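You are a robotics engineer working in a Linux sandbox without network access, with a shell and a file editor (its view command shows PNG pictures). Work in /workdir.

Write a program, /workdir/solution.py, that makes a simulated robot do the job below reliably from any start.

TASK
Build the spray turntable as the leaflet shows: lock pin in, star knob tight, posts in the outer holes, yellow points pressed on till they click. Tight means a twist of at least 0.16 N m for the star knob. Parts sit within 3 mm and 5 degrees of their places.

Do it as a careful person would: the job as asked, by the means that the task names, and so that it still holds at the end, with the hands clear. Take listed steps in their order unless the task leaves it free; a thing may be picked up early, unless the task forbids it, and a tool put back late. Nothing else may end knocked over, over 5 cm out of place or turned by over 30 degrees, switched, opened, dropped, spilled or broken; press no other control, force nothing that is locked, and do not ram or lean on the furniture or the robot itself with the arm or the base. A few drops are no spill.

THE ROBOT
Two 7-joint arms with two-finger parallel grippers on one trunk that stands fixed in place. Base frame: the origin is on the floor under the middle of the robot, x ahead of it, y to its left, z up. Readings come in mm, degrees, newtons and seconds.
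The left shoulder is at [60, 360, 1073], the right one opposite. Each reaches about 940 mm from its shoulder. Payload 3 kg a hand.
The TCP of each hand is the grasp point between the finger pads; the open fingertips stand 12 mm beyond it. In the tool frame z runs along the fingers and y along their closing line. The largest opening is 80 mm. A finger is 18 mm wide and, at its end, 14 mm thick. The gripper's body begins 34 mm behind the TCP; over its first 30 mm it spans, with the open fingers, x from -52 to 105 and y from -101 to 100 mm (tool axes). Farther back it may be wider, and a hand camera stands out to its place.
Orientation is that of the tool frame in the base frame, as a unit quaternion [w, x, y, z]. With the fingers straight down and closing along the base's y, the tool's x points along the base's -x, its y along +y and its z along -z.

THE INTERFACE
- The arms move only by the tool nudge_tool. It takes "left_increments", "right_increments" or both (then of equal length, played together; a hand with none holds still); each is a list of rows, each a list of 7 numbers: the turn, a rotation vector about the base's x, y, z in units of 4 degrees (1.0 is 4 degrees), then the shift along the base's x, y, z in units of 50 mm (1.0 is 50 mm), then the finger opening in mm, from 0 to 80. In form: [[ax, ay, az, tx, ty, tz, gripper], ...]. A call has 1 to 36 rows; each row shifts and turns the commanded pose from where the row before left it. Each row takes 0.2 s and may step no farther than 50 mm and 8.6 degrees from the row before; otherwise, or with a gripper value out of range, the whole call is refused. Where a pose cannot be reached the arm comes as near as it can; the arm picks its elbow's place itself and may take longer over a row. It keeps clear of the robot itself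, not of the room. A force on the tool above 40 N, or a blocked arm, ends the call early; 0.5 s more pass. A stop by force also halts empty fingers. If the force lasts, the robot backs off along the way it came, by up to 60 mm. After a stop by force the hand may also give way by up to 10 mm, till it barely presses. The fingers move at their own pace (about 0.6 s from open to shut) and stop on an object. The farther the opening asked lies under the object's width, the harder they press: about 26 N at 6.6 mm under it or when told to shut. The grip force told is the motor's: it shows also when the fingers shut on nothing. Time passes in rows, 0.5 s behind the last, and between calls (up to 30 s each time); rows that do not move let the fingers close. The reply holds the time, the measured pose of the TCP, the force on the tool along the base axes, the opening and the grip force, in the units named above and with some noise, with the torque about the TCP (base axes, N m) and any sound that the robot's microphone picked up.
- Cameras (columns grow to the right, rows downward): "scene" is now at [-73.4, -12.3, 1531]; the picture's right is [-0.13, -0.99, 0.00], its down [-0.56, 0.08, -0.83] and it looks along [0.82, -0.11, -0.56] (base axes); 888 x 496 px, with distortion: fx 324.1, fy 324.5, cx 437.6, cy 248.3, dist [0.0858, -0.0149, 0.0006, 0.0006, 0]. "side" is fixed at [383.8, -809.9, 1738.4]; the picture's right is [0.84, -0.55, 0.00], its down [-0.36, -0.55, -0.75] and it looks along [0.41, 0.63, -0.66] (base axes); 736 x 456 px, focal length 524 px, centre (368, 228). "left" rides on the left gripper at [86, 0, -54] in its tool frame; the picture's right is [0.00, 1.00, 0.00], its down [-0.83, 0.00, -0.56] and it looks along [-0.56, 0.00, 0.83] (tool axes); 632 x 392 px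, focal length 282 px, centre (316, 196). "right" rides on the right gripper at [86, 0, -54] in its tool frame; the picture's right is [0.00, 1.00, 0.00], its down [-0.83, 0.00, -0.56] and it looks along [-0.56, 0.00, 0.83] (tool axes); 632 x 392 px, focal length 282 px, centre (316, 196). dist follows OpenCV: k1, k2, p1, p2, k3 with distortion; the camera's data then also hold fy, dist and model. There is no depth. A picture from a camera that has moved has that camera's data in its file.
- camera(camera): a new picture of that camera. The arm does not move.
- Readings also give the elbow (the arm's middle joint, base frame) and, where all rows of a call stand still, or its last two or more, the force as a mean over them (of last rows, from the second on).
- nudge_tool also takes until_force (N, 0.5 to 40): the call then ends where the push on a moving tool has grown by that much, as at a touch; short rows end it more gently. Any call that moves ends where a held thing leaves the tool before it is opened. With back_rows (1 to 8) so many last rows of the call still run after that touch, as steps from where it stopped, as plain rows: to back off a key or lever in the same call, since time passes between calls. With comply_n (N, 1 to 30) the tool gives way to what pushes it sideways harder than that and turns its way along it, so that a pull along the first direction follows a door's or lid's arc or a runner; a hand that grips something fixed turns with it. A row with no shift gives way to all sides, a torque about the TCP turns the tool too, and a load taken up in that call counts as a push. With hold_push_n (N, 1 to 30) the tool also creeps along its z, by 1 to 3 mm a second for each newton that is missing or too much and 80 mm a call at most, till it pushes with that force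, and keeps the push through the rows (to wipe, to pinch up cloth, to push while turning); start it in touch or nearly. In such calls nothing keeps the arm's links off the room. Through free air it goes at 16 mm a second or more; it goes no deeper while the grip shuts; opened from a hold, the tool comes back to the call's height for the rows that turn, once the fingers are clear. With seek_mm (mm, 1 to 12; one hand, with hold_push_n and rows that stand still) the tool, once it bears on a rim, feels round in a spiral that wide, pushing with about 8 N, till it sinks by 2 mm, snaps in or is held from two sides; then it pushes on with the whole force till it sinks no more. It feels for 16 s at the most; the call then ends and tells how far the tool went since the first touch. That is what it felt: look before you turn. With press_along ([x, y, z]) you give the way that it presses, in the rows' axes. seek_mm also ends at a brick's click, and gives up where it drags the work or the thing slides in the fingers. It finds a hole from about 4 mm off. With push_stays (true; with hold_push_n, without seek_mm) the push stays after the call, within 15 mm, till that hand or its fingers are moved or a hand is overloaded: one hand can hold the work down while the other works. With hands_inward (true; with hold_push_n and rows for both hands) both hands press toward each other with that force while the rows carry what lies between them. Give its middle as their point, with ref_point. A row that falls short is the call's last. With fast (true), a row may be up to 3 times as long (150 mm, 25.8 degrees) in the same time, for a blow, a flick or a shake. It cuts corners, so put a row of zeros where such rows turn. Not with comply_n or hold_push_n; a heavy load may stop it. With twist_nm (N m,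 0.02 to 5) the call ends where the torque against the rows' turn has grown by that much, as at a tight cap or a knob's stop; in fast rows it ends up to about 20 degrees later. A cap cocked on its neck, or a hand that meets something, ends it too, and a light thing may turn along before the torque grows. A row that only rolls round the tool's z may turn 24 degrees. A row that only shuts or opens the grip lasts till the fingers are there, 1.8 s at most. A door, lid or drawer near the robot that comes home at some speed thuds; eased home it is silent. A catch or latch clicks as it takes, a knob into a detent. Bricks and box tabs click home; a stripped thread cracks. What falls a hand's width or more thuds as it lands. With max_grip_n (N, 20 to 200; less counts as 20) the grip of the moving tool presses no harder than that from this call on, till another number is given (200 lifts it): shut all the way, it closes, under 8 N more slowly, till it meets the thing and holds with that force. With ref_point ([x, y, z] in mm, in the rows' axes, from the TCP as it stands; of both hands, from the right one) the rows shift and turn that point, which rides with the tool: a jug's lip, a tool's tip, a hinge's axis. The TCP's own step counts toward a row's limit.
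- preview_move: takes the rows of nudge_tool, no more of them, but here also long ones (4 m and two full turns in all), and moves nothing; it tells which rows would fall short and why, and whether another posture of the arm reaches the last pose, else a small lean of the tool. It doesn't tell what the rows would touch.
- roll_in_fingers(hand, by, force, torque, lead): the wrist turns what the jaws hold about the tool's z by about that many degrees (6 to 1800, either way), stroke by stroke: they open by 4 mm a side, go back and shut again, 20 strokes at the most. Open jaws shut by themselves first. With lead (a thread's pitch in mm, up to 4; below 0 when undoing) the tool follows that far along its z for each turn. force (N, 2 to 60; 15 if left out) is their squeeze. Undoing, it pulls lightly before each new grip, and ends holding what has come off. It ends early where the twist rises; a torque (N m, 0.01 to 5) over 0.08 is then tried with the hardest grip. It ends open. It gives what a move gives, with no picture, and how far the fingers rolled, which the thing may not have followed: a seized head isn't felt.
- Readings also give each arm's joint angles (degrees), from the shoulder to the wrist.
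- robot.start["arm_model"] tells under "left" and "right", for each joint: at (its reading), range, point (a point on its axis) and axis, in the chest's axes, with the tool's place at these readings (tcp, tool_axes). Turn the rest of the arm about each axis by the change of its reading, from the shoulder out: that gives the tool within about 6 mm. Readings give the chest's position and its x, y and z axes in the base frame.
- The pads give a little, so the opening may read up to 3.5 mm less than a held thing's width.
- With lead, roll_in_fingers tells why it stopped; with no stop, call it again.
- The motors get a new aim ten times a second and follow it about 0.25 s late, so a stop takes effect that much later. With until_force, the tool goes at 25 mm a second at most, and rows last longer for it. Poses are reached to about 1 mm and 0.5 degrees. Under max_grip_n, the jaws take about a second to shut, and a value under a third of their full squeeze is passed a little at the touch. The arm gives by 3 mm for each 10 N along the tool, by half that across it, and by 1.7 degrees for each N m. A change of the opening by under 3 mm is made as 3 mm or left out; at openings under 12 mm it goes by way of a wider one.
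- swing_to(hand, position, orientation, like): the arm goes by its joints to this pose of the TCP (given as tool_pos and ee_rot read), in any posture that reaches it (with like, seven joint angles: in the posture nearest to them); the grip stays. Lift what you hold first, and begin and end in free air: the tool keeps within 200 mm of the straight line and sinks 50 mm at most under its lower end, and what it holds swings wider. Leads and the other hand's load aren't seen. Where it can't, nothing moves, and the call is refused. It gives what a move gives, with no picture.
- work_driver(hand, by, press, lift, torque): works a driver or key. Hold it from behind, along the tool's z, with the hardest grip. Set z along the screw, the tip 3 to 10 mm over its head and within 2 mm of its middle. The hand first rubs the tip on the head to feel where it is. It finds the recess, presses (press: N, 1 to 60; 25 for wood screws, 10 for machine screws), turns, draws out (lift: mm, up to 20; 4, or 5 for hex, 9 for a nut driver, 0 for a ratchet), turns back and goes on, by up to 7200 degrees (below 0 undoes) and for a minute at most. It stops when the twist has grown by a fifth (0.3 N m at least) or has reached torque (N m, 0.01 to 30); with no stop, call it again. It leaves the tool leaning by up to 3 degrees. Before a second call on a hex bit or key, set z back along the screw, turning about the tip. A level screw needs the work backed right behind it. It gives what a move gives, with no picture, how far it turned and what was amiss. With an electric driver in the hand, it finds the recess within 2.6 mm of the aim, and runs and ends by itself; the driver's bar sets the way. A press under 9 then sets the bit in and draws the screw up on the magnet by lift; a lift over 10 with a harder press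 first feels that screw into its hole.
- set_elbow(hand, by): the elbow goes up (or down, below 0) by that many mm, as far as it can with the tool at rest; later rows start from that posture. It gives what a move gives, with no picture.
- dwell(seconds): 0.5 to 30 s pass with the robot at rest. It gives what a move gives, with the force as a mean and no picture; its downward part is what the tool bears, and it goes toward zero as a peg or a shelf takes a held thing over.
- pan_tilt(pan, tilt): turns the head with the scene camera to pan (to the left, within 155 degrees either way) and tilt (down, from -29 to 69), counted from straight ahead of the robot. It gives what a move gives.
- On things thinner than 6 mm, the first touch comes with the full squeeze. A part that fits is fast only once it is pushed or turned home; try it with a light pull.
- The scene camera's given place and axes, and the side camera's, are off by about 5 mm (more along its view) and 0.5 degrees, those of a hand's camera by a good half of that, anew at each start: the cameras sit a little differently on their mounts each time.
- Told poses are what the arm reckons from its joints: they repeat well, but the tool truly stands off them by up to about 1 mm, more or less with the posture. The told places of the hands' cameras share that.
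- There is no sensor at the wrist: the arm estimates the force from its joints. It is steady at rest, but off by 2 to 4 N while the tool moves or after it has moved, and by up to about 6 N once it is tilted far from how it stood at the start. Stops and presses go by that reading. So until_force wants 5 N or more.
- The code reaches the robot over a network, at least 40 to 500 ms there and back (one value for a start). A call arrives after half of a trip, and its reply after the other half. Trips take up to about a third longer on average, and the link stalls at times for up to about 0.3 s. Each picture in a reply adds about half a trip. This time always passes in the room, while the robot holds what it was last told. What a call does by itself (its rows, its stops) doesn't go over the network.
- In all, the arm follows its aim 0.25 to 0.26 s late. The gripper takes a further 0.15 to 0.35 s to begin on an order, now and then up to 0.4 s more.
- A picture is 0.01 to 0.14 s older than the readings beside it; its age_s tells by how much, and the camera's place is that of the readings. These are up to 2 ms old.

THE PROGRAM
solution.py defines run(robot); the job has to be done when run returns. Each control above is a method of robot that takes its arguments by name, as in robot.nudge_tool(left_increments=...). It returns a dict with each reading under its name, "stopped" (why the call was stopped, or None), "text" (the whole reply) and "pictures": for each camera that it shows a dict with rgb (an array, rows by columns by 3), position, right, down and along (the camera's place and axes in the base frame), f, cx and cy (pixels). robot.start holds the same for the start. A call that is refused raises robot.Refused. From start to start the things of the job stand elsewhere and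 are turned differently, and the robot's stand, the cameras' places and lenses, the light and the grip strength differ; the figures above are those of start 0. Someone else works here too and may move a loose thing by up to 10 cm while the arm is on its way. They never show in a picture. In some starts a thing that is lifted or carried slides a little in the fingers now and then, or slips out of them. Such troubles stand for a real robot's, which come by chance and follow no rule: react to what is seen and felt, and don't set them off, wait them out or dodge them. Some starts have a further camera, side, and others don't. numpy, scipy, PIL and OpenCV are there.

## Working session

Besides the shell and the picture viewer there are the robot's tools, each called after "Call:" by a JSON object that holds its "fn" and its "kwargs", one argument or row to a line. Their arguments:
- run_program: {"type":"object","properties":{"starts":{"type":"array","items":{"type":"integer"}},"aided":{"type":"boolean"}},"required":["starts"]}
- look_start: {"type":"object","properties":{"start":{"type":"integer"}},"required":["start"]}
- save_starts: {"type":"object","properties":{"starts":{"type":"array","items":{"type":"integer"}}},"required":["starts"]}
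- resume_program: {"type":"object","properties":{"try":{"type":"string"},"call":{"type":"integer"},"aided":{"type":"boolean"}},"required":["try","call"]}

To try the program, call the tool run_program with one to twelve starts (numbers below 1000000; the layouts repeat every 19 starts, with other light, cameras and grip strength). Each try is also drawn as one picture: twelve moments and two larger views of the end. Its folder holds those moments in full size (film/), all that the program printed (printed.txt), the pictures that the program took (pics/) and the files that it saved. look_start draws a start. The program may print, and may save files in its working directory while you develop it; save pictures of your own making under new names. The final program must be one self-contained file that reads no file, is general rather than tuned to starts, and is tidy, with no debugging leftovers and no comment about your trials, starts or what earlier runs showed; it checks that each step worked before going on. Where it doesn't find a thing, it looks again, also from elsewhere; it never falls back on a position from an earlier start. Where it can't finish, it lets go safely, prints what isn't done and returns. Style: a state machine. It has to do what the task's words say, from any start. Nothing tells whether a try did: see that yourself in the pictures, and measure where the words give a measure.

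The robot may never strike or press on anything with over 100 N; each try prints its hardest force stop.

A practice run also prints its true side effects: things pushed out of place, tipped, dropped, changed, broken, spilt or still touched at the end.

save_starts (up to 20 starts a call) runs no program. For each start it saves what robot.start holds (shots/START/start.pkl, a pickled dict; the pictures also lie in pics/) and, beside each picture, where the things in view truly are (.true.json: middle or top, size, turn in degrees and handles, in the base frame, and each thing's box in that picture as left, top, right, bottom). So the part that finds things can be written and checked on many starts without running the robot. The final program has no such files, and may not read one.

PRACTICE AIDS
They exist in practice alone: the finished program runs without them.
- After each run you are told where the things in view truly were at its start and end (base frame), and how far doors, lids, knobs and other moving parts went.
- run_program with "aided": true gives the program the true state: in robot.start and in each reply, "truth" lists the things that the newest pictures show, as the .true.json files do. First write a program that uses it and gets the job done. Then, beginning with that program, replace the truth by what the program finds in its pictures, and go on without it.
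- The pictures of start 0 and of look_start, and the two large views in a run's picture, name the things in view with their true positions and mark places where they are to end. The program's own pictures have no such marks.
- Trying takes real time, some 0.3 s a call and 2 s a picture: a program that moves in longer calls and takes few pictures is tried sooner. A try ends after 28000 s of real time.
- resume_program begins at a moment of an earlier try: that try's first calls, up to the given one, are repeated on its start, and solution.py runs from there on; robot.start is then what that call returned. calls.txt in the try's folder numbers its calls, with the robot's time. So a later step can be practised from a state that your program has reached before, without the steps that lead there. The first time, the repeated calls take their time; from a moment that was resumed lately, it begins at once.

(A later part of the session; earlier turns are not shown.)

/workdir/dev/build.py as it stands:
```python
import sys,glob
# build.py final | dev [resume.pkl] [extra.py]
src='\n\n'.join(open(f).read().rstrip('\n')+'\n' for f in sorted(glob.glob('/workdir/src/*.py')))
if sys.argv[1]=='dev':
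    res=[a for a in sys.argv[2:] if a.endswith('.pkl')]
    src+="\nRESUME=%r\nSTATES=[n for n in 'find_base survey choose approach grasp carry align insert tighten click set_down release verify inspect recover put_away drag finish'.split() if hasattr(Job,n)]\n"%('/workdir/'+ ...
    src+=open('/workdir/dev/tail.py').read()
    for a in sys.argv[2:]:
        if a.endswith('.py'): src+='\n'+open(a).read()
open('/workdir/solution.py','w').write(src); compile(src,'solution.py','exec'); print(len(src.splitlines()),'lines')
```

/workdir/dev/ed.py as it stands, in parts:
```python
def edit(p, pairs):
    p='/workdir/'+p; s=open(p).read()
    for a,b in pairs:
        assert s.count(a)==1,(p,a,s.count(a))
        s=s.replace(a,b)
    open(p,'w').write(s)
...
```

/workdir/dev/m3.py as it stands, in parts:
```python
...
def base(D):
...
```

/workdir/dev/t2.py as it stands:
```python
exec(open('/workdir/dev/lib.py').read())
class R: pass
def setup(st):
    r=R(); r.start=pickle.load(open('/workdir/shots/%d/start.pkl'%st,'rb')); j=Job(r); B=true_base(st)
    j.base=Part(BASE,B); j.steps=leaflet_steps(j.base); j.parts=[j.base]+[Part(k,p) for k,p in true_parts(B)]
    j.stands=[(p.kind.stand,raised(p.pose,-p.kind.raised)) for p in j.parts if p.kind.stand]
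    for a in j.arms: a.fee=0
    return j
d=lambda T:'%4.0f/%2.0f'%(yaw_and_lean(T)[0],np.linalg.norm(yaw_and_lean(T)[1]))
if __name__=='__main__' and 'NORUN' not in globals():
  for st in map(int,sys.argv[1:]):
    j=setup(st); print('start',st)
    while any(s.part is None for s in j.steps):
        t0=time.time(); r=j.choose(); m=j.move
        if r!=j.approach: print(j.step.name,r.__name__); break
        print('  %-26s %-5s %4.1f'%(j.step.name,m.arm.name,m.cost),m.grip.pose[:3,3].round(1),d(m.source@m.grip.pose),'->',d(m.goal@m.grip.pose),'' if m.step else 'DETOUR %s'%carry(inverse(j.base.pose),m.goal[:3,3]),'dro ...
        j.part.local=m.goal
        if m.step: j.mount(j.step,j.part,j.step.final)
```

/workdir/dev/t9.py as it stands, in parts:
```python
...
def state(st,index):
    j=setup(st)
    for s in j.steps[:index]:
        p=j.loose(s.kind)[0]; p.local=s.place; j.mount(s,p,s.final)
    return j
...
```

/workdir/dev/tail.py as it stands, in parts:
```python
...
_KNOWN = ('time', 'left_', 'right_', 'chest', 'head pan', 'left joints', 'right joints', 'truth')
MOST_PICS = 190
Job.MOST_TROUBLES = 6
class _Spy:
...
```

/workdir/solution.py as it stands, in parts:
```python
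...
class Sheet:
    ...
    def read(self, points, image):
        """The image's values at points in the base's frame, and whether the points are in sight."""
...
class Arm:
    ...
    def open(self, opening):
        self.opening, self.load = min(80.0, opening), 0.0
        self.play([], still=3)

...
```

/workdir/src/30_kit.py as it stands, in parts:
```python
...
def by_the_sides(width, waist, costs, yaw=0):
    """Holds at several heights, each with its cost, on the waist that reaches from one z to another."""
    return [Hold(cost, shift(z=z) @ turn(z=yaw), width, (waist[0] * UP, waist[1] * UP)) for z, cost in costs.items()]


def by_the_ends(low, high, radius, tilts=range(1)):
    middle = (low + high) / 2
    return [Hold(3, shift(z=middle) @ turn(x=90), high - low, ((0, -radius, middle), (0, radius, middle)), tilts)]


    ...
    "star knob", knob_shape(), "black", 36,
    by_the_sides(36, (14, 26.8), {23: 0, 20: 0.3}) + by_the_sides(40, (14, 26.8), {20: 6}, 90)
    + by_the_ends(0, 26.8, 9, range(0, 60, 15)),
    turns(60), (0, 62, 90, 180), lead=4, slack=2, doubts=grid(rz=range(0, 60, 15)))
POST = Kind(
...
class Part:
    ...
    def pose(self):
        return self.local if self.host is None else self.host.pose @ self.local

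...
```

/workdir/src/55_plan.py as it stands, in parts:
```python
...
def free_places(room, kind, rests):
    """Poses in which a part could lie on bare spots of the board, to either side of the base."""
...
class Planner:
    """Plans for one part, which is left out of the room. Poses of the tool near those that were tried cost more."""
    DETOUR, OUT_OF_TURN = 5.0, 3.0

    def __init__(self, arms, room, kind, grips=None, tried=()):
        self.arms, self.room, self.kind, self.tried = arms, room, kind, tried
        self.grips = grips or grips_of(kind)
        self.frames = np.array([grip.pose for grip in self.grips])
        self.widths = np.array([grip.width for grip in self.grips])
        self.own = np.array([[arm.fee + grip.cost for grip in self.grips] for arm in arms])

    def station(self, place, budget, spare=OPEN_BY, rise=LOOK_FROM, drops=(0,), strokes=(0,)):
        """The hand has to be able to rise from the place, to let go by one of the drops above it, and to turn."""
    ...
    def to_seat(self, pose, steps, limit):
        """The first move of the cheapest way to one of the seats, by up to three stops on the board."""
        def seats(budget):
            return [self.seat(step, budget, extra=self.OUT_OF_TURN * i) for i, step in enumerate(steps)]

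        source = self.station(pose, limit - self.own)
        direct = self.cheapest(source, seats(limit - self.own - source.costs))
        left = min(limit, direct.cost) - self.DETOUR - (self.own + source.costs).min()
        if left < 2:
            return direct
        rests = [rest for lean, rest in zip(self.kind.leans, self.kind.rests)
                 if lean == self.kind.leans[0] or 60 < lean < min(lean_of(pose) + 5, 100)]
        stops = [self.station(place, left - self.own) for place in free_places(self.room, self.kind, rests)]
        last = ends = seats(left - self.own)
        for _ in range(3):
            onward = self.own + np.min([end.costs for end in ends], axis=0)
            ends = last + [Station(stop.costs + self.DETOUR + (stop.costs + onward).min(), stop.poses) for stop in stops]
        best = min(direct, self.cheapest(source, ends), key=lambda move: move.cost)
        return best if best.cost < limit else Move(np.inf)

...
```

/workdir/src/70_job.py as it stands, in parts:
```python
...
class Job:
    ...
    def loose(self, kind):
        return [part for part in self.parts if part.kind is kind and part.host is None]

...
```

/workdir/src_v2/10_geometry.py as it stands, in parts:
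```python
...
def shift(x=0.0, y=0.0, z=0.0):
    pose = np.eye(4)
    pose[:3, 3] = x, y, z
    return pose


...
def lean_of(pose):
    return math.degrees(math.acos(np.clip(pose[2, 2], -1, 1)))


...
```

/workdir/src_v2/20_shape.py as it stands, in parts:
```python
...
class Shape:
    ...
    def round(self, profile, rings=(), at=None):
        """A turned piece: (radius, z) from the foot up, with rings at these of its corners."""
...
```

```bash
cd /workdir && python3 - <<'EOF'
exec(open('dev/ed.py').read())
edit('src/55_plan.py',[("DETOUR, OUT_OF_TURN = 5.0, 3.0","DETOUR, OUT_OF_TURN = 8.0, 3.0")])
edit('src/30_kit.py',[("""    by_the_sides(36, (14, 26.8), {23: 0, 20: 0.3}) + by_the_sides(40, (14, 26.8), {20: 6}, 90)
    + by_the_ends(0, 26.8, 9, range(0, 60, 15)),""","""    by_the_sides(36, (14, 26.8), {23: 0, 20: 0.3, 15: 2}) + by_the_sides(40, (14, 26.8), {20: 6}, 90)
    + [hold for yaw in (0, 30) for hold in by_the_sides(20, (0, 14), {3: 3}, yaw)]
    + by_the_ends(0, 26.8, 9, range(0, 60, 15)),""")])
edit('dev/tail.py',[("MOST_PICS = 190","MOST_PICS = 250"),("Job.MOST_TROUBLES = 6","Job.MOST_TROUBLES = 10")])
EOF
(python3 dev/t2.py 11 1 > /tmp/o1 2>&1 &  python3 dev/t9.py 1 10 5 > /tmp/o2 2>&1; wait); cat /tmp/o1| awk '/^start/||/drag|survey|DETOUR/{print;next} {c=substr($0,36,5)+0; if(c>8||/roller 1|knob/)print}'; cat /tmp/o2; python3 -m pyflakes src/*.py 2>/dev/null | head -0; python3 dev/build.py dev; python3 -m pyflakes solution.py 2>&1 | head; grep -n "mounting\|move.opening\|move.grip\b[^.]" solution.py | cut -c1-140
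```

```text
start 11
  roller 1 in its fork       left  18.4 [3. 0. 0.]    0/ 0 ->   45/ 0 DETOUR [-80. 200.  14.]  2.7s
  roller 1 in its fork       right  9.6 [3.  0.  0.5]   45/10 ->   -1/14  drop 9 0.8s
  roller 3 in its fork       right 11.1 [4.8 0.  2.8]    0/30 ->   90/30  drop 0 0.8s
  washer on the spindle      left   8.3 [0. 0. 7.]    0/10 ->  -30/10  drop 9 0.5s
  star knob tight            left   4.1 [ 0.  0. 23.]  -30/20 ->    0/20  drop 0 0.9s
  post 4 in its outer hole   right  9.6 [-1.5  0.  34.6]   30/30 ->   30/30  drop 0 0.4s
  point 2 clicked on         right 11.3 [-1.   0.  15.8]   15/20 ->   30/20  drop 0 0.3s
  point 4 clicked on         right 12.8 [-1.5  0.  15.6]  -15/30 ->   30/30  drop 0 0.1s
start 1
  roller 1 in its fork       left   1.3 [3. 0. 0.]    0/ 0 ->    0/ 0  drop 0 0.3s
  star knob tight            left   0.0 [ 0.  0. 23.]  -30/ 0 ->    0/ 0  drop 0 0.2s
1 star knob tight lean 0 (3,297):0[0>0] 2s (-122,167):0[0>0] 1s (-44,190):0[0>0] 0s (-12,-241):0[0>0] 0s (-77,-156):1[0>0] 0s
1 star knob tight lean 62 (-60,-235):17[12>50] 1s (-4,-245):DRAG 0s (-116,30):DRAG 0s (-123,86):DRAG 0s (-102,215):14[32>30] 0s
1 star knob tight lean 90 (96,261):21[50>40] 6s (-69,-317):D29[10>18] 8s (70,224):D30[10>18] 2s (-86,87):DRAG 0s (-130,102):D33[0>0] 2s
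1 star knob tight lean 180 (84,254):DRAG 2s (-66,177):DRAG 2s (-87,-82):DRAG 2s (-128,-156):DRAG 2s (-102,87):DRAG 2s
2099 lines
python3.13: No module named pyflakes
1588:        self.move.grip = Grip(inverse(self.held), self.move.grip.width)
1589:        return Planner([self.arm], self.room([self.part]), self.part.kind, [self.move.grip])
2057:            msg = '== %s: %s cost %.1f grip %s %s -> %s mounting %s' % (self.step.name, m.arm.name, m.cost, m.grip.pose[:3, 3], d(m.sou
```

```bash
cd /workdir && cat > /tmp/a.py <<'EOF'
import sys; sys.argv=sys.argv[:1]
exec(open('/workdir/dev/t9.py').read())
j=state(1,10); step=j.steps[10]; kind=step.kind; part=j.loose(kind)[0]
room=j.room([part]); P=Planner(j.arms,room,kind)
tilt=lambda g: round(math.degrees(math.atan2(np.linalg.norm(g[:2,2]),-g[2,2])))
src=P.station(j.base.pose@shift(84,254)@kind.rests[3],np.inf)
stops=[P.station(p,np.inf) for p in free_places(room,kind,kind.rests[1:3])]
put=np.min([s.costs for s in stops],axis=0)
for i,g in enumerate(P.grips):
    if tilt(g.pose)>115: print(tilt(g.pose),g.width,'%.1f'%g.cost,g.pose[:3,3].round(1),'xup' if g.pose[2,0]>0 else 'xdn',src.costs[0,i].round(),put[0,i].round()) if np.isfinite(src.costs[0,i]) or np.isfinite(put[0,i]) and tilt(g.pose)>125 else 0
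EOF
python3 /tmp/a.py | head -60
```

```text
140 36 8.9 [-3.5  0.  10.8] xdn 8.0 inf
140 36 14.4 [-5.1  0.   8.9] xdn 7.0 inf
130 36 8.5 [-4.2  0.  11.5] xdn 10.0 inf
130 36 14.3 [-6.1  0.   9.9] xdn 10.0 inf
130 40 7.3 [ 0.  0. 20.] xup inf 6.0
130 40 8.1 [ 0.   2.3 18.1] xup inf 6.0
130 40 8.7 [ 0.   4.2 16.5] xup inf 6.0
130 40 11.7 [ 0.   6.1 14.9] xup inf 5.0
140 40 7.4 [ 0.  0. 20.] xup inf 10.0
140 40 8.2 [ 0.   1.9 17.7] xup inf 8.0
140 40 8.8 [ 0.   3.5 15.8] xup inf 8.0
140 40 11.4 [ 0.   5.1 13.9] xup inf 8.0
140 20 13.0 [-5.1  0.  -3.1] xdn 7.0 inf
130 20 13.3 [-6.1  0.  -2.1] xdn 8.0 inf
140 20 13.0 [-4.5 -2.6 -3.1] xdn 6.0 inf
130 20 13.3 [-5.3 -3.1 -2.1] xdn 9.0 inf
130 20 13.3 [ 5.3  3.1 -2.1] xup inf 5.0
140 20 13.0 [ 4.5  2.6 -3.1] xup inf 8.0
```

```bash
cd /workdir && python3 - <<'EOF'
exec(open('dev/ed.py').read())
edit('src/55_plan.py',[("min(lean_of(pose) + 5, 100)]","min(lean_of(pose) + 5, 110)]")])
edit('src/30_kit.py',[("(0, 62, 90, 180)","(0, 62, 90, 180, 105)")])
EOF
python3 dev/t9.py 1 10 5 2>&1 | tail -2;  python3 dev/build.py dev
```

```text
1 star knob tight lean 180 (84,254):D63[40>35] 2s (-66,177):D62[40>35] 1s (-87,-82):D62[40>35] 1s (-128,-156):D62[40>35] 1s (-102,87):D62[40>35] 1s
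1 star knob tight lean 105 (63,113):DRAG 0s (83,82):DRAG 0s (-123,-160):D31[25>18] 1s (60,-235):D49[5>20] 1s (-54,-111):D43[33>30] 1s
2099 lines
```

Call:
{"fn": "run_program", "kwargs": {
  "starts": [20,21,22,24,25,26,28,29,30,31,33,35],
  "aided": true
}}

```text
start 20: the program ran to its end; ended at 1328 s after 695 calls; force stops 1, the hardest at 48 N; side effects: none; picture: runs/017_start20/film.png
truly, at the start (base frame, mm): nylon roller middle [525.0, 350.0, 990.0], turned -89.0 degrees; nylon roller middle [525.0, 292.0, 990.0], turned -89.0 degrees; nylon roller middle [525.0, 234.0, 990.0], turned -89.0 degrees; nylon roller middle [525.0, 176.0, 990.0], turned -89.0 degrees; bronze bushing middle [595.0, 350.0, 996.0], turned -90.0 degrees; platter middle [730.0, 280.0, 994.0], turned -90.0 degrees; long arm middle [655.0, -430.0, 985.0], turned 0.0 degrees; short arm middle [620.0, -370.0, 985.0], turned 0.0 degrees; thick washer middle [595.0, 292.0, 985.0], turned -90.0 degrees; lock pin middle [595.0, 165.0, 1000.0], turned -90.0 degrees; riser post middle [520.0, -310.0, 999.0], turned -90.0 degrees; riser post middle [576.0, -310.0, 999.0], turned -90.0 degrees; riser post middle [632.0, -310.0, 999.0], turned -90.0 degrees; riser post middle [688.0, -310.0, 999.0], turned -90.0 degrees; star knob middle [595.0, 227.0, 989.0], turned -90.0 degrees; cone point middle [520.0, -247.0, 993.0], turned -90.0 degrees
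truly, at the end (base frame, mm): nylon roller middle [668.0, -36.0, 1008.0], turned -91.0 degrees; nylon roller middle [543.0, -35.0, 1008.0], turned -90.0 degrees; nylon roller middle [606.0, 27.0, 1008.0], turned 179.0 degrees; nylon roller middle [604.0, -98.0, 1008.0], turned -1.0 degrees; bronze bushing middle [595.0, 350.0, 996.0], turned -90.0 degrees; platter middle [730.0, 280.0, 994.0], turned -90.0 degrees; long arm middle [655.0, -430.0, 985.0], turned 0.0 degrees; short arm middle [620.0, -370.0, 985.0], turned 0.0 degrees; thick washer middle [595.0, 292.0, 985.0], turned -90.0 degrees; lock pin middle [595.0, 165.0, 1000.0], turned -69.0 degrees; riser post middle [520.0, -310.0, 999.0], turned -90.0 degrees; riser post middle [576.0, -310.0, 999.0], turned -90.0 degrees; riser post middle [632.0, -310.0, 999.0], turned -90.0 degrees; riser post middle [688.0, -310.0, 999.0], turned -90.0 degrees; star knob middle [595.0, 227.0, 989.0], turned -90.0 degrees; cone point middle [520.0, -247.0, 993.0], turned -90.0 degrees
 #638 ['until_force'] ["stopped in row 7 (right hand): the force on the tool changed by as much as was asked; the commanded pose now lies on the row's line, as far along as the tool got"] [669.5, -40.1, 1030.5] [-0.8, 0.9, 0.3]
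      #639 ['hold_push_n', 'seek_mm', 'press_along'] ['the right tool went since the first touch: [-3.5, 3.8, -22.1]', 'stopped in row 3 (right hand): it sank and bears again, or is held from two sides; the commanded pose is now the measured one'] [665.9, -36.2, 1008.4] [-3.0, 3.7, 1.8]
      pic 640
      sight_held q0.07 d [-0.04 -0.11 -0.07] r [-0.   -0.03  0.01]
      sight_held q0.12 d [-2.62 -0.29  2.77] r [0.16 9.69 0.12]
      sight_held q0.12 d [-0.72 -0.09  6.89] r [-0.05 -3.32  0.06]
[640 t1240 c0.3] insert inhand [-0.74 -0.04 -0.66  0.   -0.2   0.  ] seat [0. 0. 0.] at [-3.66  4.23  0.02] q [  9.  30.  23.  89. -12.  64.  36.]
[643 t1245 c0.0] release 
      pic 644
      sight_host q0.27 d [-2.03  3.59 -0.  ] r [ 0.    0.   -0.51]
      verify q0.16 d [0.32 0.23 0.03] r [ 0.01  0.24 -0.19]
roller 1 in its fork: off by [0.3 0.2 0. ], share 0.16
verify: the roller is not seen to be home
[645 t1248 c0.0] recover 
      pic 649
      pic 653
      pic 657
[657 t1263 c0.7] survey 
    roller [58.91  3.57 37.52] lean 87 err [ 0.25 -0.88  3.55] tilt 90
  SEARCH  missing []
    base [608.31 -39.97 974.03] yaw -0.47 left [ 3.58 -0.03 -6.21 -0.98 -0.18 -0.18] right [ 0.1  -0.82  0.2  -0.53  0.08 -0.31]
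[657 t1263 c0.1] choose 
no grasp suits the roller as it lies
[663 t1278 c0.1] drag 
      pic 667
      pic 671
      pic 675
[675 t1292 c0.7] survey 

  SEARCH  missing []
    base [608.31 -39.97 974.03] yaw -0.47 left [ 3.58 -0.03 -6.21 -0.98 -0.18 -0.18] right [ 0.1  -0.82  0.2  -0.53  0.08 -0.31]
[675 t1292 c0.1] choose 
no grasp suits the roller as it lies
[681 t1306 c0.1] drag 
      pic 685
      pic 689
      pic 693
[693 t1321 c0.7] survey 

  SEARCH  missing []
    base [608.31 -39.97 974.03] yaw -0.47 left [ 3.58 -0.03 -6.21 -0.98 -0.18 -0.18] right [ 0.1  -0.82  0.2  -0.53  0.08 -0.31]
giving up: roller 1 in its fork did not work in 14 tries
[695 t1328 c0.1] finish 
not done: roller 1 in its fork; bushing on the spindle; platter on the bushing; lock pin in; long arm in the hub; short arm in the hub; washer on the spindle; star knob tight; post 1 in its outer hole; post 2 in its outer hole; post 3 in its outer hole; post 4 in its outer hole; point 1 clicked on; point 2 clicked on; point 3 clicked on; point 4 clicked on

start 21: the program ran to its end; ended at 1140 s after 613 calls; force stops 0; side effects: none; picture: runs/017_start21/film.png
truly, at the start (base frame, mm): nylon roller middle [513.0, -230.0, 990.0], turned -134.0 degrees; nylon roller middle [472.0, -271.0, 990.0], turned -134.0 degrees; nylon roller middle [431.0, -312.0, 990.0], turned -134.0 degrees; nylon roller middle [390.0, -353.0, 990.0], turned -134.0 degrees; bronze bushing middle [562.0, -279.0, 996.0], turned -135.0 degrees; platter middle [608.0, -424.0, 994.0], turned -135.0 degrees; long arm middle [53.0, -873.0, 985.0], turned -45.0 degrees; short arm middle [71.0, -806.0, 985.0], turned -45.0 degrees; thick washer middle [521.0, -320.0, 985.0], turned -135.0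 degrees; lock pin middle [431.0, -410.0, 1000.0], turned -135.0 degrees; riser post middle [43.0, -693.0, 999.0], turned -135.0 degrees; riser post middle [82.0, -733.0, 999.0], turned -135.0 degrees; riser post middle [122.0, -772.0, 999.0], turned -135.0 degrees; riser post middle [161.0, -812.0, 999.0], turned -135.0 degrees; star knob middle [475.0, -366.0, 989.0], turned -135.0 degrees; cone point middle [87.0, -648.0, 993.0], turned -135.0 degrees
truly, at the end (base frame, mm): nylon roller middle [253.0, -601.0, 1008.0], turned 135.0 degrees; nylon roller middle [341.0, -514.0, 1008.0], turned 135.0 degrees; nylon roller middle [340.0, -602.0, 1008.0], turned -135.0 degrees; nylon roller middle [253.0, -513.0, 1008.0], turned -135.0 degrees; bronze bushing middle [297.0, -558.0, 1012.0], turned 154.0 degrees; platter middle [297.0, -558.0, 1040.0], turned -135.0 degrees; long arm middle [297.0, -558.0, 1049.0], turned 45.0 degrees; short arm middle [297.0, -558.0, 1049.0], turned -45.0 degrees; thick washer middle [297.0, -557.0, 1059.0], turned -180.0 degrees; lock pin middle [224.0, -557.0, 1023.0], turned -169.0 degrees; riser post middle [231.0, -492.0, 1065.0], turned -76.0 degrees; riser post middle [390.0, -465.0, 1066.0], turned -105.0 degrees; riser post middle [202.0, -651.0, 1066.0], turned -61.0 degrees; riser post middle [363.0, -625.0, 1066.0], turned -134.0 degrees; star knob middle [297.0, -558.0, 1075.0], turned -119.0 degrees; cone point middle [202.0, -651.0, 1097.0], turned -125.0 degrees
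.02] r [-0.06 -0.01 -0.  ]
[561 t1063 c0.0] insert inhand [-0.45  0.15  0.02  0.03 -0.37  0.  ] seat [-0.68  1.69 -0.04] at [-0.02 -1.16  0.89] q [-78. -43.  12. 153.   9.  70. -12.]
      #565 [] ['heard: snap'] [202.8, -651.2, 1093.3] [0.3, -0.4, 17.3]
[566 t1070 c0.0] click 
[569 t1074 c0.0] release 
      pic 570
      sight_host q0.63 d [-0.76  0.63 -0.01] r [-0. -0.  0.]
      verify q0.75 d [-0.13  0.31  0.06] r [-0.1  -0.23 -0.  ]
point 3 clicked on: off by [-0.1  0.3  0.1], share 0.75
[570 t1074 c0.1] verify 
[570 t1074 c0.1] choose == point 4 clicked on: right cost 7.8 grip [-0.52  0.   15.95] yaw 20 lean 10 -> yaw 105 lean 10 mounting True
      pic 573
      approach q0.83 d [-1.54  1.74  0.  ] r [-0.  0. -0.]
[573 t1079 c0.2] approach err [   3.82 -116.1  -103.08] tilt 0
[579 t1091 c0.0] grasp w 22.8 gf 30 q [-60. -13. -13. 146.  10.  48. -99.]
[582 t1098 c0.1] carry 
      pic 583
      sight_held q0.76 d [-0.27  0.78  0.69] r [ 0.1  -0.01 -0.  ]
      sight_host q0.49 d [ 0.05  1.15 -0.  ] r [0. 0. 0.]
[588 t1104 c0.1] align inhand [-0.91  0.07 -0.54  0.04 -0.1  -0.01] seat [ 0.05  1.15 -0.  ]
      #589 ['until_force'] ["stopped in row 11 (right hand): the force on the tool changed by as much as was asked; the commanded pose now lies on the row's line, as far along as the tool got"] [231.0, -492.5, 1096.8] [-0.7, -1.6, 2.3]
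      pic 590
      sight_held q0.77 d [-0.02  0.22 -0.1 ] r [0.1  0.02 0.  ]
[590 t1107 c0.0] insert inhand [-1.08  0.04 -0.41  0.04 -0.2  -0.01] seat [ 0.05  1.15 -0.  ] at [0.28 0.18 0.52] q [ -37.  -61.   -5.  161.    2.   88. -144.]
      #594 [] ['heard: snap'] [231.3, -492.6, 1095.4] [-1.0, 0.6, 15.4]
[595 t1114 c0.0] click 
[598 t1118 c0.0] release 
      pic 599
      sight_host q0.80 d [ 0.17  0.87 -0.  ] r [ 0. -0.  0.]
      verify q0.71 d [-0.12 -0.39  0.17] r [-0.37  0.39 -0.  ]
point 4 clicked on: off by [-0.1 -0.4  0.2], share 0.71
[599 t1118 c0.1] verify 
[599 t1118 c0.0] choose 
      pic 603
      pic 607
      pic 611
inspect post 1 in its outer hole: [ 0.6 -0.3  0.8] 0.69
inspect post 2 in its outer hole: [ 0.7 -0.   1.2] 0.82
inspect post 3 in its outer hole: [-1.2 -1.6  0.2] 0.66
inspect post 4 in its outer hole: [0.7 0.5 0.8] 0.68
inspect point 1 clicked on: [-0.7  0.7  0.6] 0.75
inspect point 2 clicked on: [-0.5 -0.1  1.5] 0.89
inspect point 3 clicked on: [-1.3  1.2  0.6] 0.83
inspect point 4 clicked on: [0.6 0.6 0.4] 0.88
[611 t1136 c0.7] inspect 
[613 t1140 c0.1] finish 
the turntable is built

start 22: the program ran to its end; ended at 857 s after 634 calls; force stops 0; side effects: none; picture: runs/017_start22/film.png
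truly, at the start (base frame, mm): nylon roller middle [525.0, 400.0, 990.0], turned -89.0 degrees; nylon roller middle [525.0, 342.0, 990.0], turned -89.0 degrees; nylon roller middle [525.0, 284.0, 990.0], turned -89.0 degrees; nylon roller middle [525.0, 226.0, 990.0], turned -89.0 degrees; bronze bushing middle [595.0, 400.0, 996.0], turned -90.0 degrees; platter middle [730.0, 330.0, 994.0], turned -90.0 degrees; long arm middle [655.0, -380.0, 985.0], turned 0.0 degrees; short arm middle [620.0, -320.0, 985.0], turned 0.0 degrees; thick washer middle [595.0, 342.0, 985.0], turned -90.0 degrees; lock pin middle [595.0, 215.0, 1000.0], turned -90.0 degrees; riser post middle [520.0, -260.0, 999.0], turned -90.0 degrees; riser post middle [576.0, -260.0, 999.0], turned -90.0 degrees; riser post middle [632.0, -260.0, 999.0], turned -90.0 degrees; riser post middle [688.0, -260.0, 999.0], turned -90.0 degrees; star knob middle [595.0, 277.0, 989.0], turned -90.0 degrees; cone point middle [520.0, -197.0, 993.0], turned -90.0 degrees
truly, at the end (base frame, mm): nylon roller middle [605.0, 78.0, 1008.0], turned -180.0 degrees; nylon roller middle [667.0, 15.0, 1008.0], turned 90.0 degrees; nylon roller middle [605.0, -47.0, 1008.0], turned -180.0 degrees; nylon roller middle [543.0, 15.0, 1008.0], turned -89.0 degrees; bronze bushing middle [604.0, 15.0, 1012.0], turned -131.0 degrees; platter middle [605.0, 15.0, 1040.0], turned -90.0 degrees; long arm middle [655.0, -380.0, 985.0], turned 0.0 degrees; short arm middle [620.0, -320.0, 985.0], turned 0.0 degrees; thick washer middle [595.0, 342.0, 985.0], turned -90.0 degrees; lock pin middle [553.0, -37.0, 1023.0], turned -90.0 degrees; riser post middle [520.0, -260.0, 999.0], turned -90.0 degrees; riser post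 middle [576.0, -260.0, 999.0], turned -90.0 degrees; riser post middle [632.0, -260.0, 999.0], turned -90.0 degrees; riser post middle [688.0, -260.0, 999.0], turned -90.0 degrees; star knob middle [595.0, 277.0, 989.0], turned -90.0 degrees; cone point middle [520.0, -197.0, 993.0], turned -90.0 degrees
 423
      pic 427
      pic 431
      pic 435
      pic 439
      pic 443
      pic 447
      pic 451
[451 t624 c3.5] survey 

  SEARCH  missing []
    base [605.2   15.35 975.68] yaw -0.04 left [-0.31 -2.5   5.92 -0.14  0.08  0.31]
[451 t624 c0.0] choose == long arm in the hub: right cost 2.6 grip [42.  0. 14.] yaw 0 lean 0 -> yaw 90 lean 0 mounting True
      pic 457
      pic 461
      pic 465
      pic 469
approach: the hand's camera does not show the base where it was expected
[470 t654 c0.0] recover 
      pic 474
      pic 478
      pic 482
      pic 486
survey: the hand's camera does not show the base where it was expected
[487 t673 c0.0] recover 
      JOINTS #489 nudge_tool right [ 122.   43. -154.  116.   18.  103.  -21.]
      JOINTS #490 nudge_tool right [ 122.   43. -154.  116.   18.  103.  -21.]
      JOINTS #491 nudge_tool right [ 122.   42. -154.  116.   18.  103.  -22.]
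      JOINTS #492 swing_to right [-14. -35.   1. 116.   1.  99.  -1.]
      pic 496
      pic 500
      pic 504
      pic 508
      pic 512
      pic 516
      pic 520
      pic 524
      pic 528
      pic 534
[534 t727 c3.4] survey 

  SEARCH  missing []
    base [605.2   15.35 975.68] yaw -0.04 left [-0.31 -2.5   5.92 -0.14  0.08  0.31]
[534 t727 c0.0] choose == long arm in the hub: right cost 2.6 grip [42.  0. 14.] yaw 0 lean 0 -> yaw 90 lean 0 mounting True
      pic 540
      pic 544
      pic 548
      pic 552
approach: the hand's camera does not show the base where it was expected
[553 t757 c0.0] recover 
      pic 557
      pic 561
      pic 565
      pic 569
survey: the hand's camera does not show the base where it was expected
[570 t777 c0.0] recover 
      pic 576
      pic 580
      pic 584
      pic 588
      pic 592
      pic 596
      pic 602
      pic 606
      pic 610
      pic 614
[614 t824 c3.3] survey 

  SEARCH  missing []
    base [605.2   15.35 975.68] yaw -0.04 left [-0.31 -2.5   5.92 -0.14  0.08  0.31]
[614 t824 c0.0] choose == long arm in the hub: right cost 2.6 grip [42.  0. 14.] yaw -0 lean 0 -> yaw 90 lean 0 mounting True
      pic 620
      pic 624
      pic 628
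      pic 632
approach: the hand's camera does not show the base where it was expected
[634 t857 c0.1] finish 
not done: long arm in the hub; short arm in the hub; washer on the spindle; star knob tight; post 1 in its outer hole; post 2 in its outer hole; post 3 in its outer hole; post 4 in its outer hole; point 1 clicked on; point 2 clicked on; point 3 clicked on; point 4 clicked on

start 24: the program ran to its end; ended at 1762 s after 966 calls; force stops 0; side effects: tt roller3 on the floor; picture: runs/017_start24/film.png
truly, at the start (base frame, mm): nylon roller middle [675.0, 300.0, 990.0], turned -89.0 degrees; nylon roller middle [675.0, 242.0, 990.0], turned -89.0 degrees; nylon roller middle [675.0, 184.0, 990.0], turned -89.0 degrees; nylon roller middle [675.0, 126.0, 990.0], turned -89.0 degrees; bronze bushing middle [745.0, 300.0, 996.0], turned -90.0 degrees; platter middle [880.0, 230.0, 994.0], turned -90.0 degrees; long arm middle [805.0, -480.0, 985.0], turned 0.0 degrees; short arm middle [770.0, -420.0, 985.0], turned 0.0 degrees; thick washer middle [745.0, 242.0, 985.0], turned -90.0 degrees; lock pin middle [745.0, 115.0, 1000.0], turned -90.0 degrees; riser post middle [670.0, -360.0, 999.0], turned -90.0 degrees; riser post middle [726.0, -360.0, 999.0], turned -90.0 degrees; riser post middle [782.0, -360.0, 999.0], turned -90.0 degrees; riser post middle [838.0, -360.0, 999.0], turned -90.0 degrees; star knob middle [745.0, 177.0, 989.0], turned -90.0 degrees; cone point middle [670.0, -297.0, 993.0], turned -90.0 degrees
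truly, at the end (base frame, mm): nylon roller middle [817.0, -86.0, 1008.0], turned 90.0 degrees; nylon roller middle [755.0, -24.0, 1008.0], turned 0.0 degrees; nylon roller middle [755.0, -147.0, 1008.0], turned 180.0 degrees; nylon roller middle [-48.0, -379.0, 14.0], turned 50.0 degrees; bronze bushing middle [745.0, 300.0, 996.0], turned -90.0 degrees; platter middle [880.0, 230.0, 994.0], turned -90.0 degrees; long arm middle [805.0, -480.0, 985.0], turned 0.0 degrees; short arm middle [770.0, -420.0, 985.0], turned 0.0 degrees; thick washer middle [745.0, 242.0, 985.0], turned -90.0 degrees; lock pin middle [745.0, 115.0, 1000.0], turned -90.0 degrees; riser post middle [670.0, -360.0, 999.0], turned -90.0 degrees; riser post middle [726.0, -360.0, 999.0], turned -90.0 degrees; riser post middle [782.0, -360.0, 999.0], turned -90.0 degrees; riser post middle [838.0, -360.0, 999.0], turned -90.0 degrees; star knob middle [745.0, 177.0, 989.0], turned -90.0 degrees; cone point middle [670.0, -297.0, 993.0], turned -90.0 degrees
TS #824 nudge_tool left [ 164.  -47. -104.   67.  -49.   86.   -7.]
      pic 825
      JOINTS #826 nudge_tool left [ 164.  -47. -104.   67.  -49.   86.   -7.]
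      pic 831
      pic 837
      pic 843
      pic 847
      pic 851
      pic 855
[855 t1511 c11.8] survey 

  SEARCH roller 0.00; roller 0.00; roller 0.17; roller 0.00; roller 0.00; roller 0.14 missing ['roller']
    base [755.08 -84.54 977.62] yaw 0.19 left [-3.7   0.43 -5.01 -0.41  0.15  0.01] right [ 0.74  1.29  2.41 -0.1  -0.32  0.01]
[855 t1511 c0.0] choose 
      JOINTS #859 nudge_tool left [ 142.  -36. -109.   79.  -38.   79.   56.]
      JOINTS #860 nudge_tool left [ 142.  -36. -109.   79.  -38.   79.   56.]
      pic 861
      JOINTS #862 nudge_tool left [ 142.  -36. -109.   79.  -38.   79.   56.]
      JOINTS #865 nudge_tool left [ 149.  -33. -115.   74.  -29.   90.   75.]
      JOINTS #866 nudge_tool left [ 149.  -33. -115.   74.  -29.   90.   75.]
      pic 867
      JOINTS #868 nudge_tool left [ 149.  -33. -115.   74.  -29.   90.   75.]
      pic 873
      pic 877
      pic 881
      pic 887
      pic 893
      pic 899
      pic 905
      pic 911
[911 t1633 c11.2] survey 
    lock pin [ -9.52 200.63  24.  ] lean 0 err [-0.11  1.05  1.63] tilt 0
  SEARCH roller 0.00; roller 0.15; roller 0.15; roller 0.00; roller 0.09; roller 0.09; lock pin 0.77 missing ['roller']
    base [755.08 -84.54 977.62] yaw 0.19 left [-3.7   0.43 -5.01 -0.41  0.15  0.01] right [ 0.74  1.29  2.41 -0.1  -0.32  0.01]
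[911 t1633 c0.0] choose 
      pic 917
      pic 923
      pic 929
      pic 935
      pic 939
      pic 945
      pic 951
      pic 955
      pic 959
      pic 963
[963 t1741 c10.6] survey 

  SEARCH roller 0.00; roller 0.00; roller 0.04; roller 0.00; roller 0.00; roller 0.05 missing ['roller']
    base [755.08 -84.54 977.62] yaw 0.19 left [-3.7   0.43 -5.01 -0.41  0.15  0.01] right [ 0.74  1.29  2.41 -0.1  -0.32  0.01]
giving up: roller 4 in its fork did not work in 14 tries
      JOINTS #965 nudge_tool right [ 123.   42. -154.  116.   18.  103.  -21.]
      JOINTS #966 swing_to right [-15. -36.   1. 117.   1.  99.  -1.]
[966 t1762 c0.1] finish 
not done: roller 4 in its fork; bushing on the spindle; platter on the bushing; lock pin in; long arm in the hub; short arm in the hub; washer on the spindle; star knob tight; post 1 in its outer hole; post 2 in its outer hole; post 3 in its outer hole; post 4 in its outer hole; point 1 clicked on; point 2 clicked on; point 3 clicked on; point 4 clicked on

start 25: the program ran to its end; ended at 1550 s after 833 calls; force stops 0; side effects: none; picture: runs/017_start25/film.png
truly, at the start (base frame, mm): nylon roller middle [625.0, 300.0, 990.0], turned -89.0 degrees; nylon roller middle [625.0, 242.0, 990.0], turned -89.0 degrees; nylon roller middle [625.0, 184.0, 990.0], turned -89.0 degrees; nylon roller middle [625.0, 126.0, 990.0], turned -89.0 degrees; bronze bushing middle [695.0, 300.0, 996.0], turned -90.0 degrees; platter middle [830.0, 230.0, 994.0], turned -90.0 degrees; long arm middle [755.0, -480.0, 985.0], turned 0.0 degrees; short arm middle [720.0, -420.0, 985.0], turned 0.0 degrees; thick washer middle [695.0, 242.0, 985.0], turned -90.0 degrees; lock pin middle [695.0, 115.0, 1000.0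], turned -90.0 degrees; riser post middle [620.0, -360.0, 999.0], turned -90.0 degrees; riser post middle [676.0, -360.0, 999.0], turned -90.0 degrees; riser post middle [732.0, -360.0, 999.0], turned -90.0 degrees; riser post middle [788.0, -360.0, 999.0], turned -90.0 degrees; star knob middle [695.0, 177.0, 989.0], turned -90.0 degrees; cone point middle [620.0, -297.0, 993.0], turned -90.0 degrees
truly, at the end (base frame, mm): nylon roller middle [706.0, -24.0, 1008.0], turned -179.0 degrees; nylon roller middle [643.0, -86.0, 1008.0], turned -90.0 degrees; nylon roller middle [706.0, -148.0, 1008.0], turned 0.0 degrees; nylon roller middle [768.0, -86.0, 1008.0], turned 90.0 degrees; bronze bushing middle [706.0, -86.0, 1012.0], turned -116.0 degrees; platter middle [706.0, -87.0, 1040.0], turned -92.0 degrees; long arm middle [706.0, -87.0, 1048.0], turned 88.0 degrees; short arm middle [706.0, -87.0, 1048.0], turned 178.0 degrees; thick washer middle [705.0, -86.0, 1059.0], turned -98.0 degrees; lock pin middle [653.0, -137.0, 1023.0], turned -124.0 degrees; riser post middle [701.0, -218.0, 1065.0], turned -77.0 degrees; riser post middle [611.0, -84.0, 1065.0], turned -47.0 degrees; riser post middle [799.0, -90.0, 1065.0], turned 177.0 degrees; riser post middle [710.0, 46.0, 1065.0], turned -60.0 degrees; star knob middle [706.0, -86.0, 1075.0], turned -116.0 degrees; cone point middle [799.0, -90.0, 1097.0], turned -81.0 degrees
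"] [702.5, -219.6, 1093.5] [1.5, 1.9, 0.9]
      pic 780
      sight_held q0.83 d [-0.21 -0.07  0.18] r [0.02 0.22 0.  ]
[780 t1473 c0.0] insert inhand [-0.04  0.03 -0.75 -0.07  0.32  0.  ] seat [ 1.71 -2.75  0.  ] at [-0.15 -0.19  1.39] q [-14.  21.  31.  90. -11.  72.   6.]
      #787 [] ['heard: snap'] [702.9, -219.3, 1091.7] [0.9, 0.5, 19.5]
[788 t1484 c0.1] click 
[791 t1489 c0.0] release 
      pic 792
      sight_host q0.66 d [ 1.82 -2.24  0.01] r [-0. -0.  0.]
      verify q0.65 d [-0.41 -0.2   0.56] r [-0.2   0.12 -0.  ]
point 3 clicked on: off by [-0.4 -0.2  0.6], share 0.65
[792 t1489 c0.1] verify 
[792 t1489 c0.0] choose == point 4 clicked on: right cost 6.8 grip [-0.52  0.   15.95] yaw 2 lean 10 -> yaw 28 lean 10 mounting True
      pic 795
      approach q0.68 d [-0.57 -0.93  0.  ] r [ 0.  0. -0.]
[795 t1493 c0.2] approach err [  -9.18 -209.12 -104.16] tilt 0
[800 t1502 c0.0] grasp w 23.2 gf 31 q [-14.  34.  23.  88. -17.  51.  13.]
[803 t1509 c0.1] carry 
      pic 804
      sight_held q0.87 d [0.01 0.02 0.85] r [-0.12  0.22 -0.  ]
      sight_host q0.61 d [ 1.9  -2.37 -0.01] r [ 0. -0. -0.]
      pic 807
      sight_held q0.87 d [-0.14 -0.08  0.1 ] r [-0.08  0.12  0.  ]
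      sight_host q0.67 d [ 1.73 -2.57 -0.  ] r [ 0. -0. -0.]
[808 t1514 c0.1] align inhand [-0.12  0.01 -0.94  0.01  0.39 -0.  ] seat [ 1.73 -2.57 -0.  ]
      pic 810
      sight_held q0.82 d [-0.21 -0.14  0.02] r [-0.01 -0.02  0.  ]
[810 t1516 c0.0] insert inhand [ 0.12 -0.   -1.    0.03  0.38 -0.01] seat [ 1.73 -2.57 -0.  ] at [-0.11  0.16  1.44] q [-10.   7.  38. 111.  -5.  54.   2.]
      #814 [] ['heard: snap'] [612.2, -84.2, 1094.9] [3.2, 0.5, 13.1]
[815 t1524 c0.0] click 
[818 t1528 c0.0] release 
      pic 819
      sight_host q0.55 d [ 1.71 -1.43  0.  ] r [-0. -0.  0.]
      verify q0.66 d [-0.37 -0.22  0.32] r [-0.03 -0.02 -0.  ]
point 4 clicked on: off by [-0.4 -0.2  0.3], share 0.66
[819 t1528 c0.0] verify 
[819 t1528 c0.0] choose 
      pic 823
      pic 827
      pic 831
inspect post 1 in its outer hole: [ 2.2 -2.7  1.2] 0.62
inspect post 2 in its outer hole: [ 2.9 -1.3  1.4] 0.56
inspect post 3 in its outer hole: [ 1.2 -2.5  1.5] 0.75
inspect post 4 in its outer hole: [ 1.3 -2.4  0.4] 0.49
inspect point 1 clicked on: [ 1.1 -2.8  0.7] 0.75
inspect point 2 clicked on: [ 1.1 -2.8  2.6] 0.86
inspect point 3 clicked on: [ 0.  -2.2  1.5] 0.83
inspect point 4 clicked on: [ 0.4 -2.2  1.5] 0.83
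[831 t1543 c0.7] inspect 
[833 t1549 c0.1] finish 
the turntable is built

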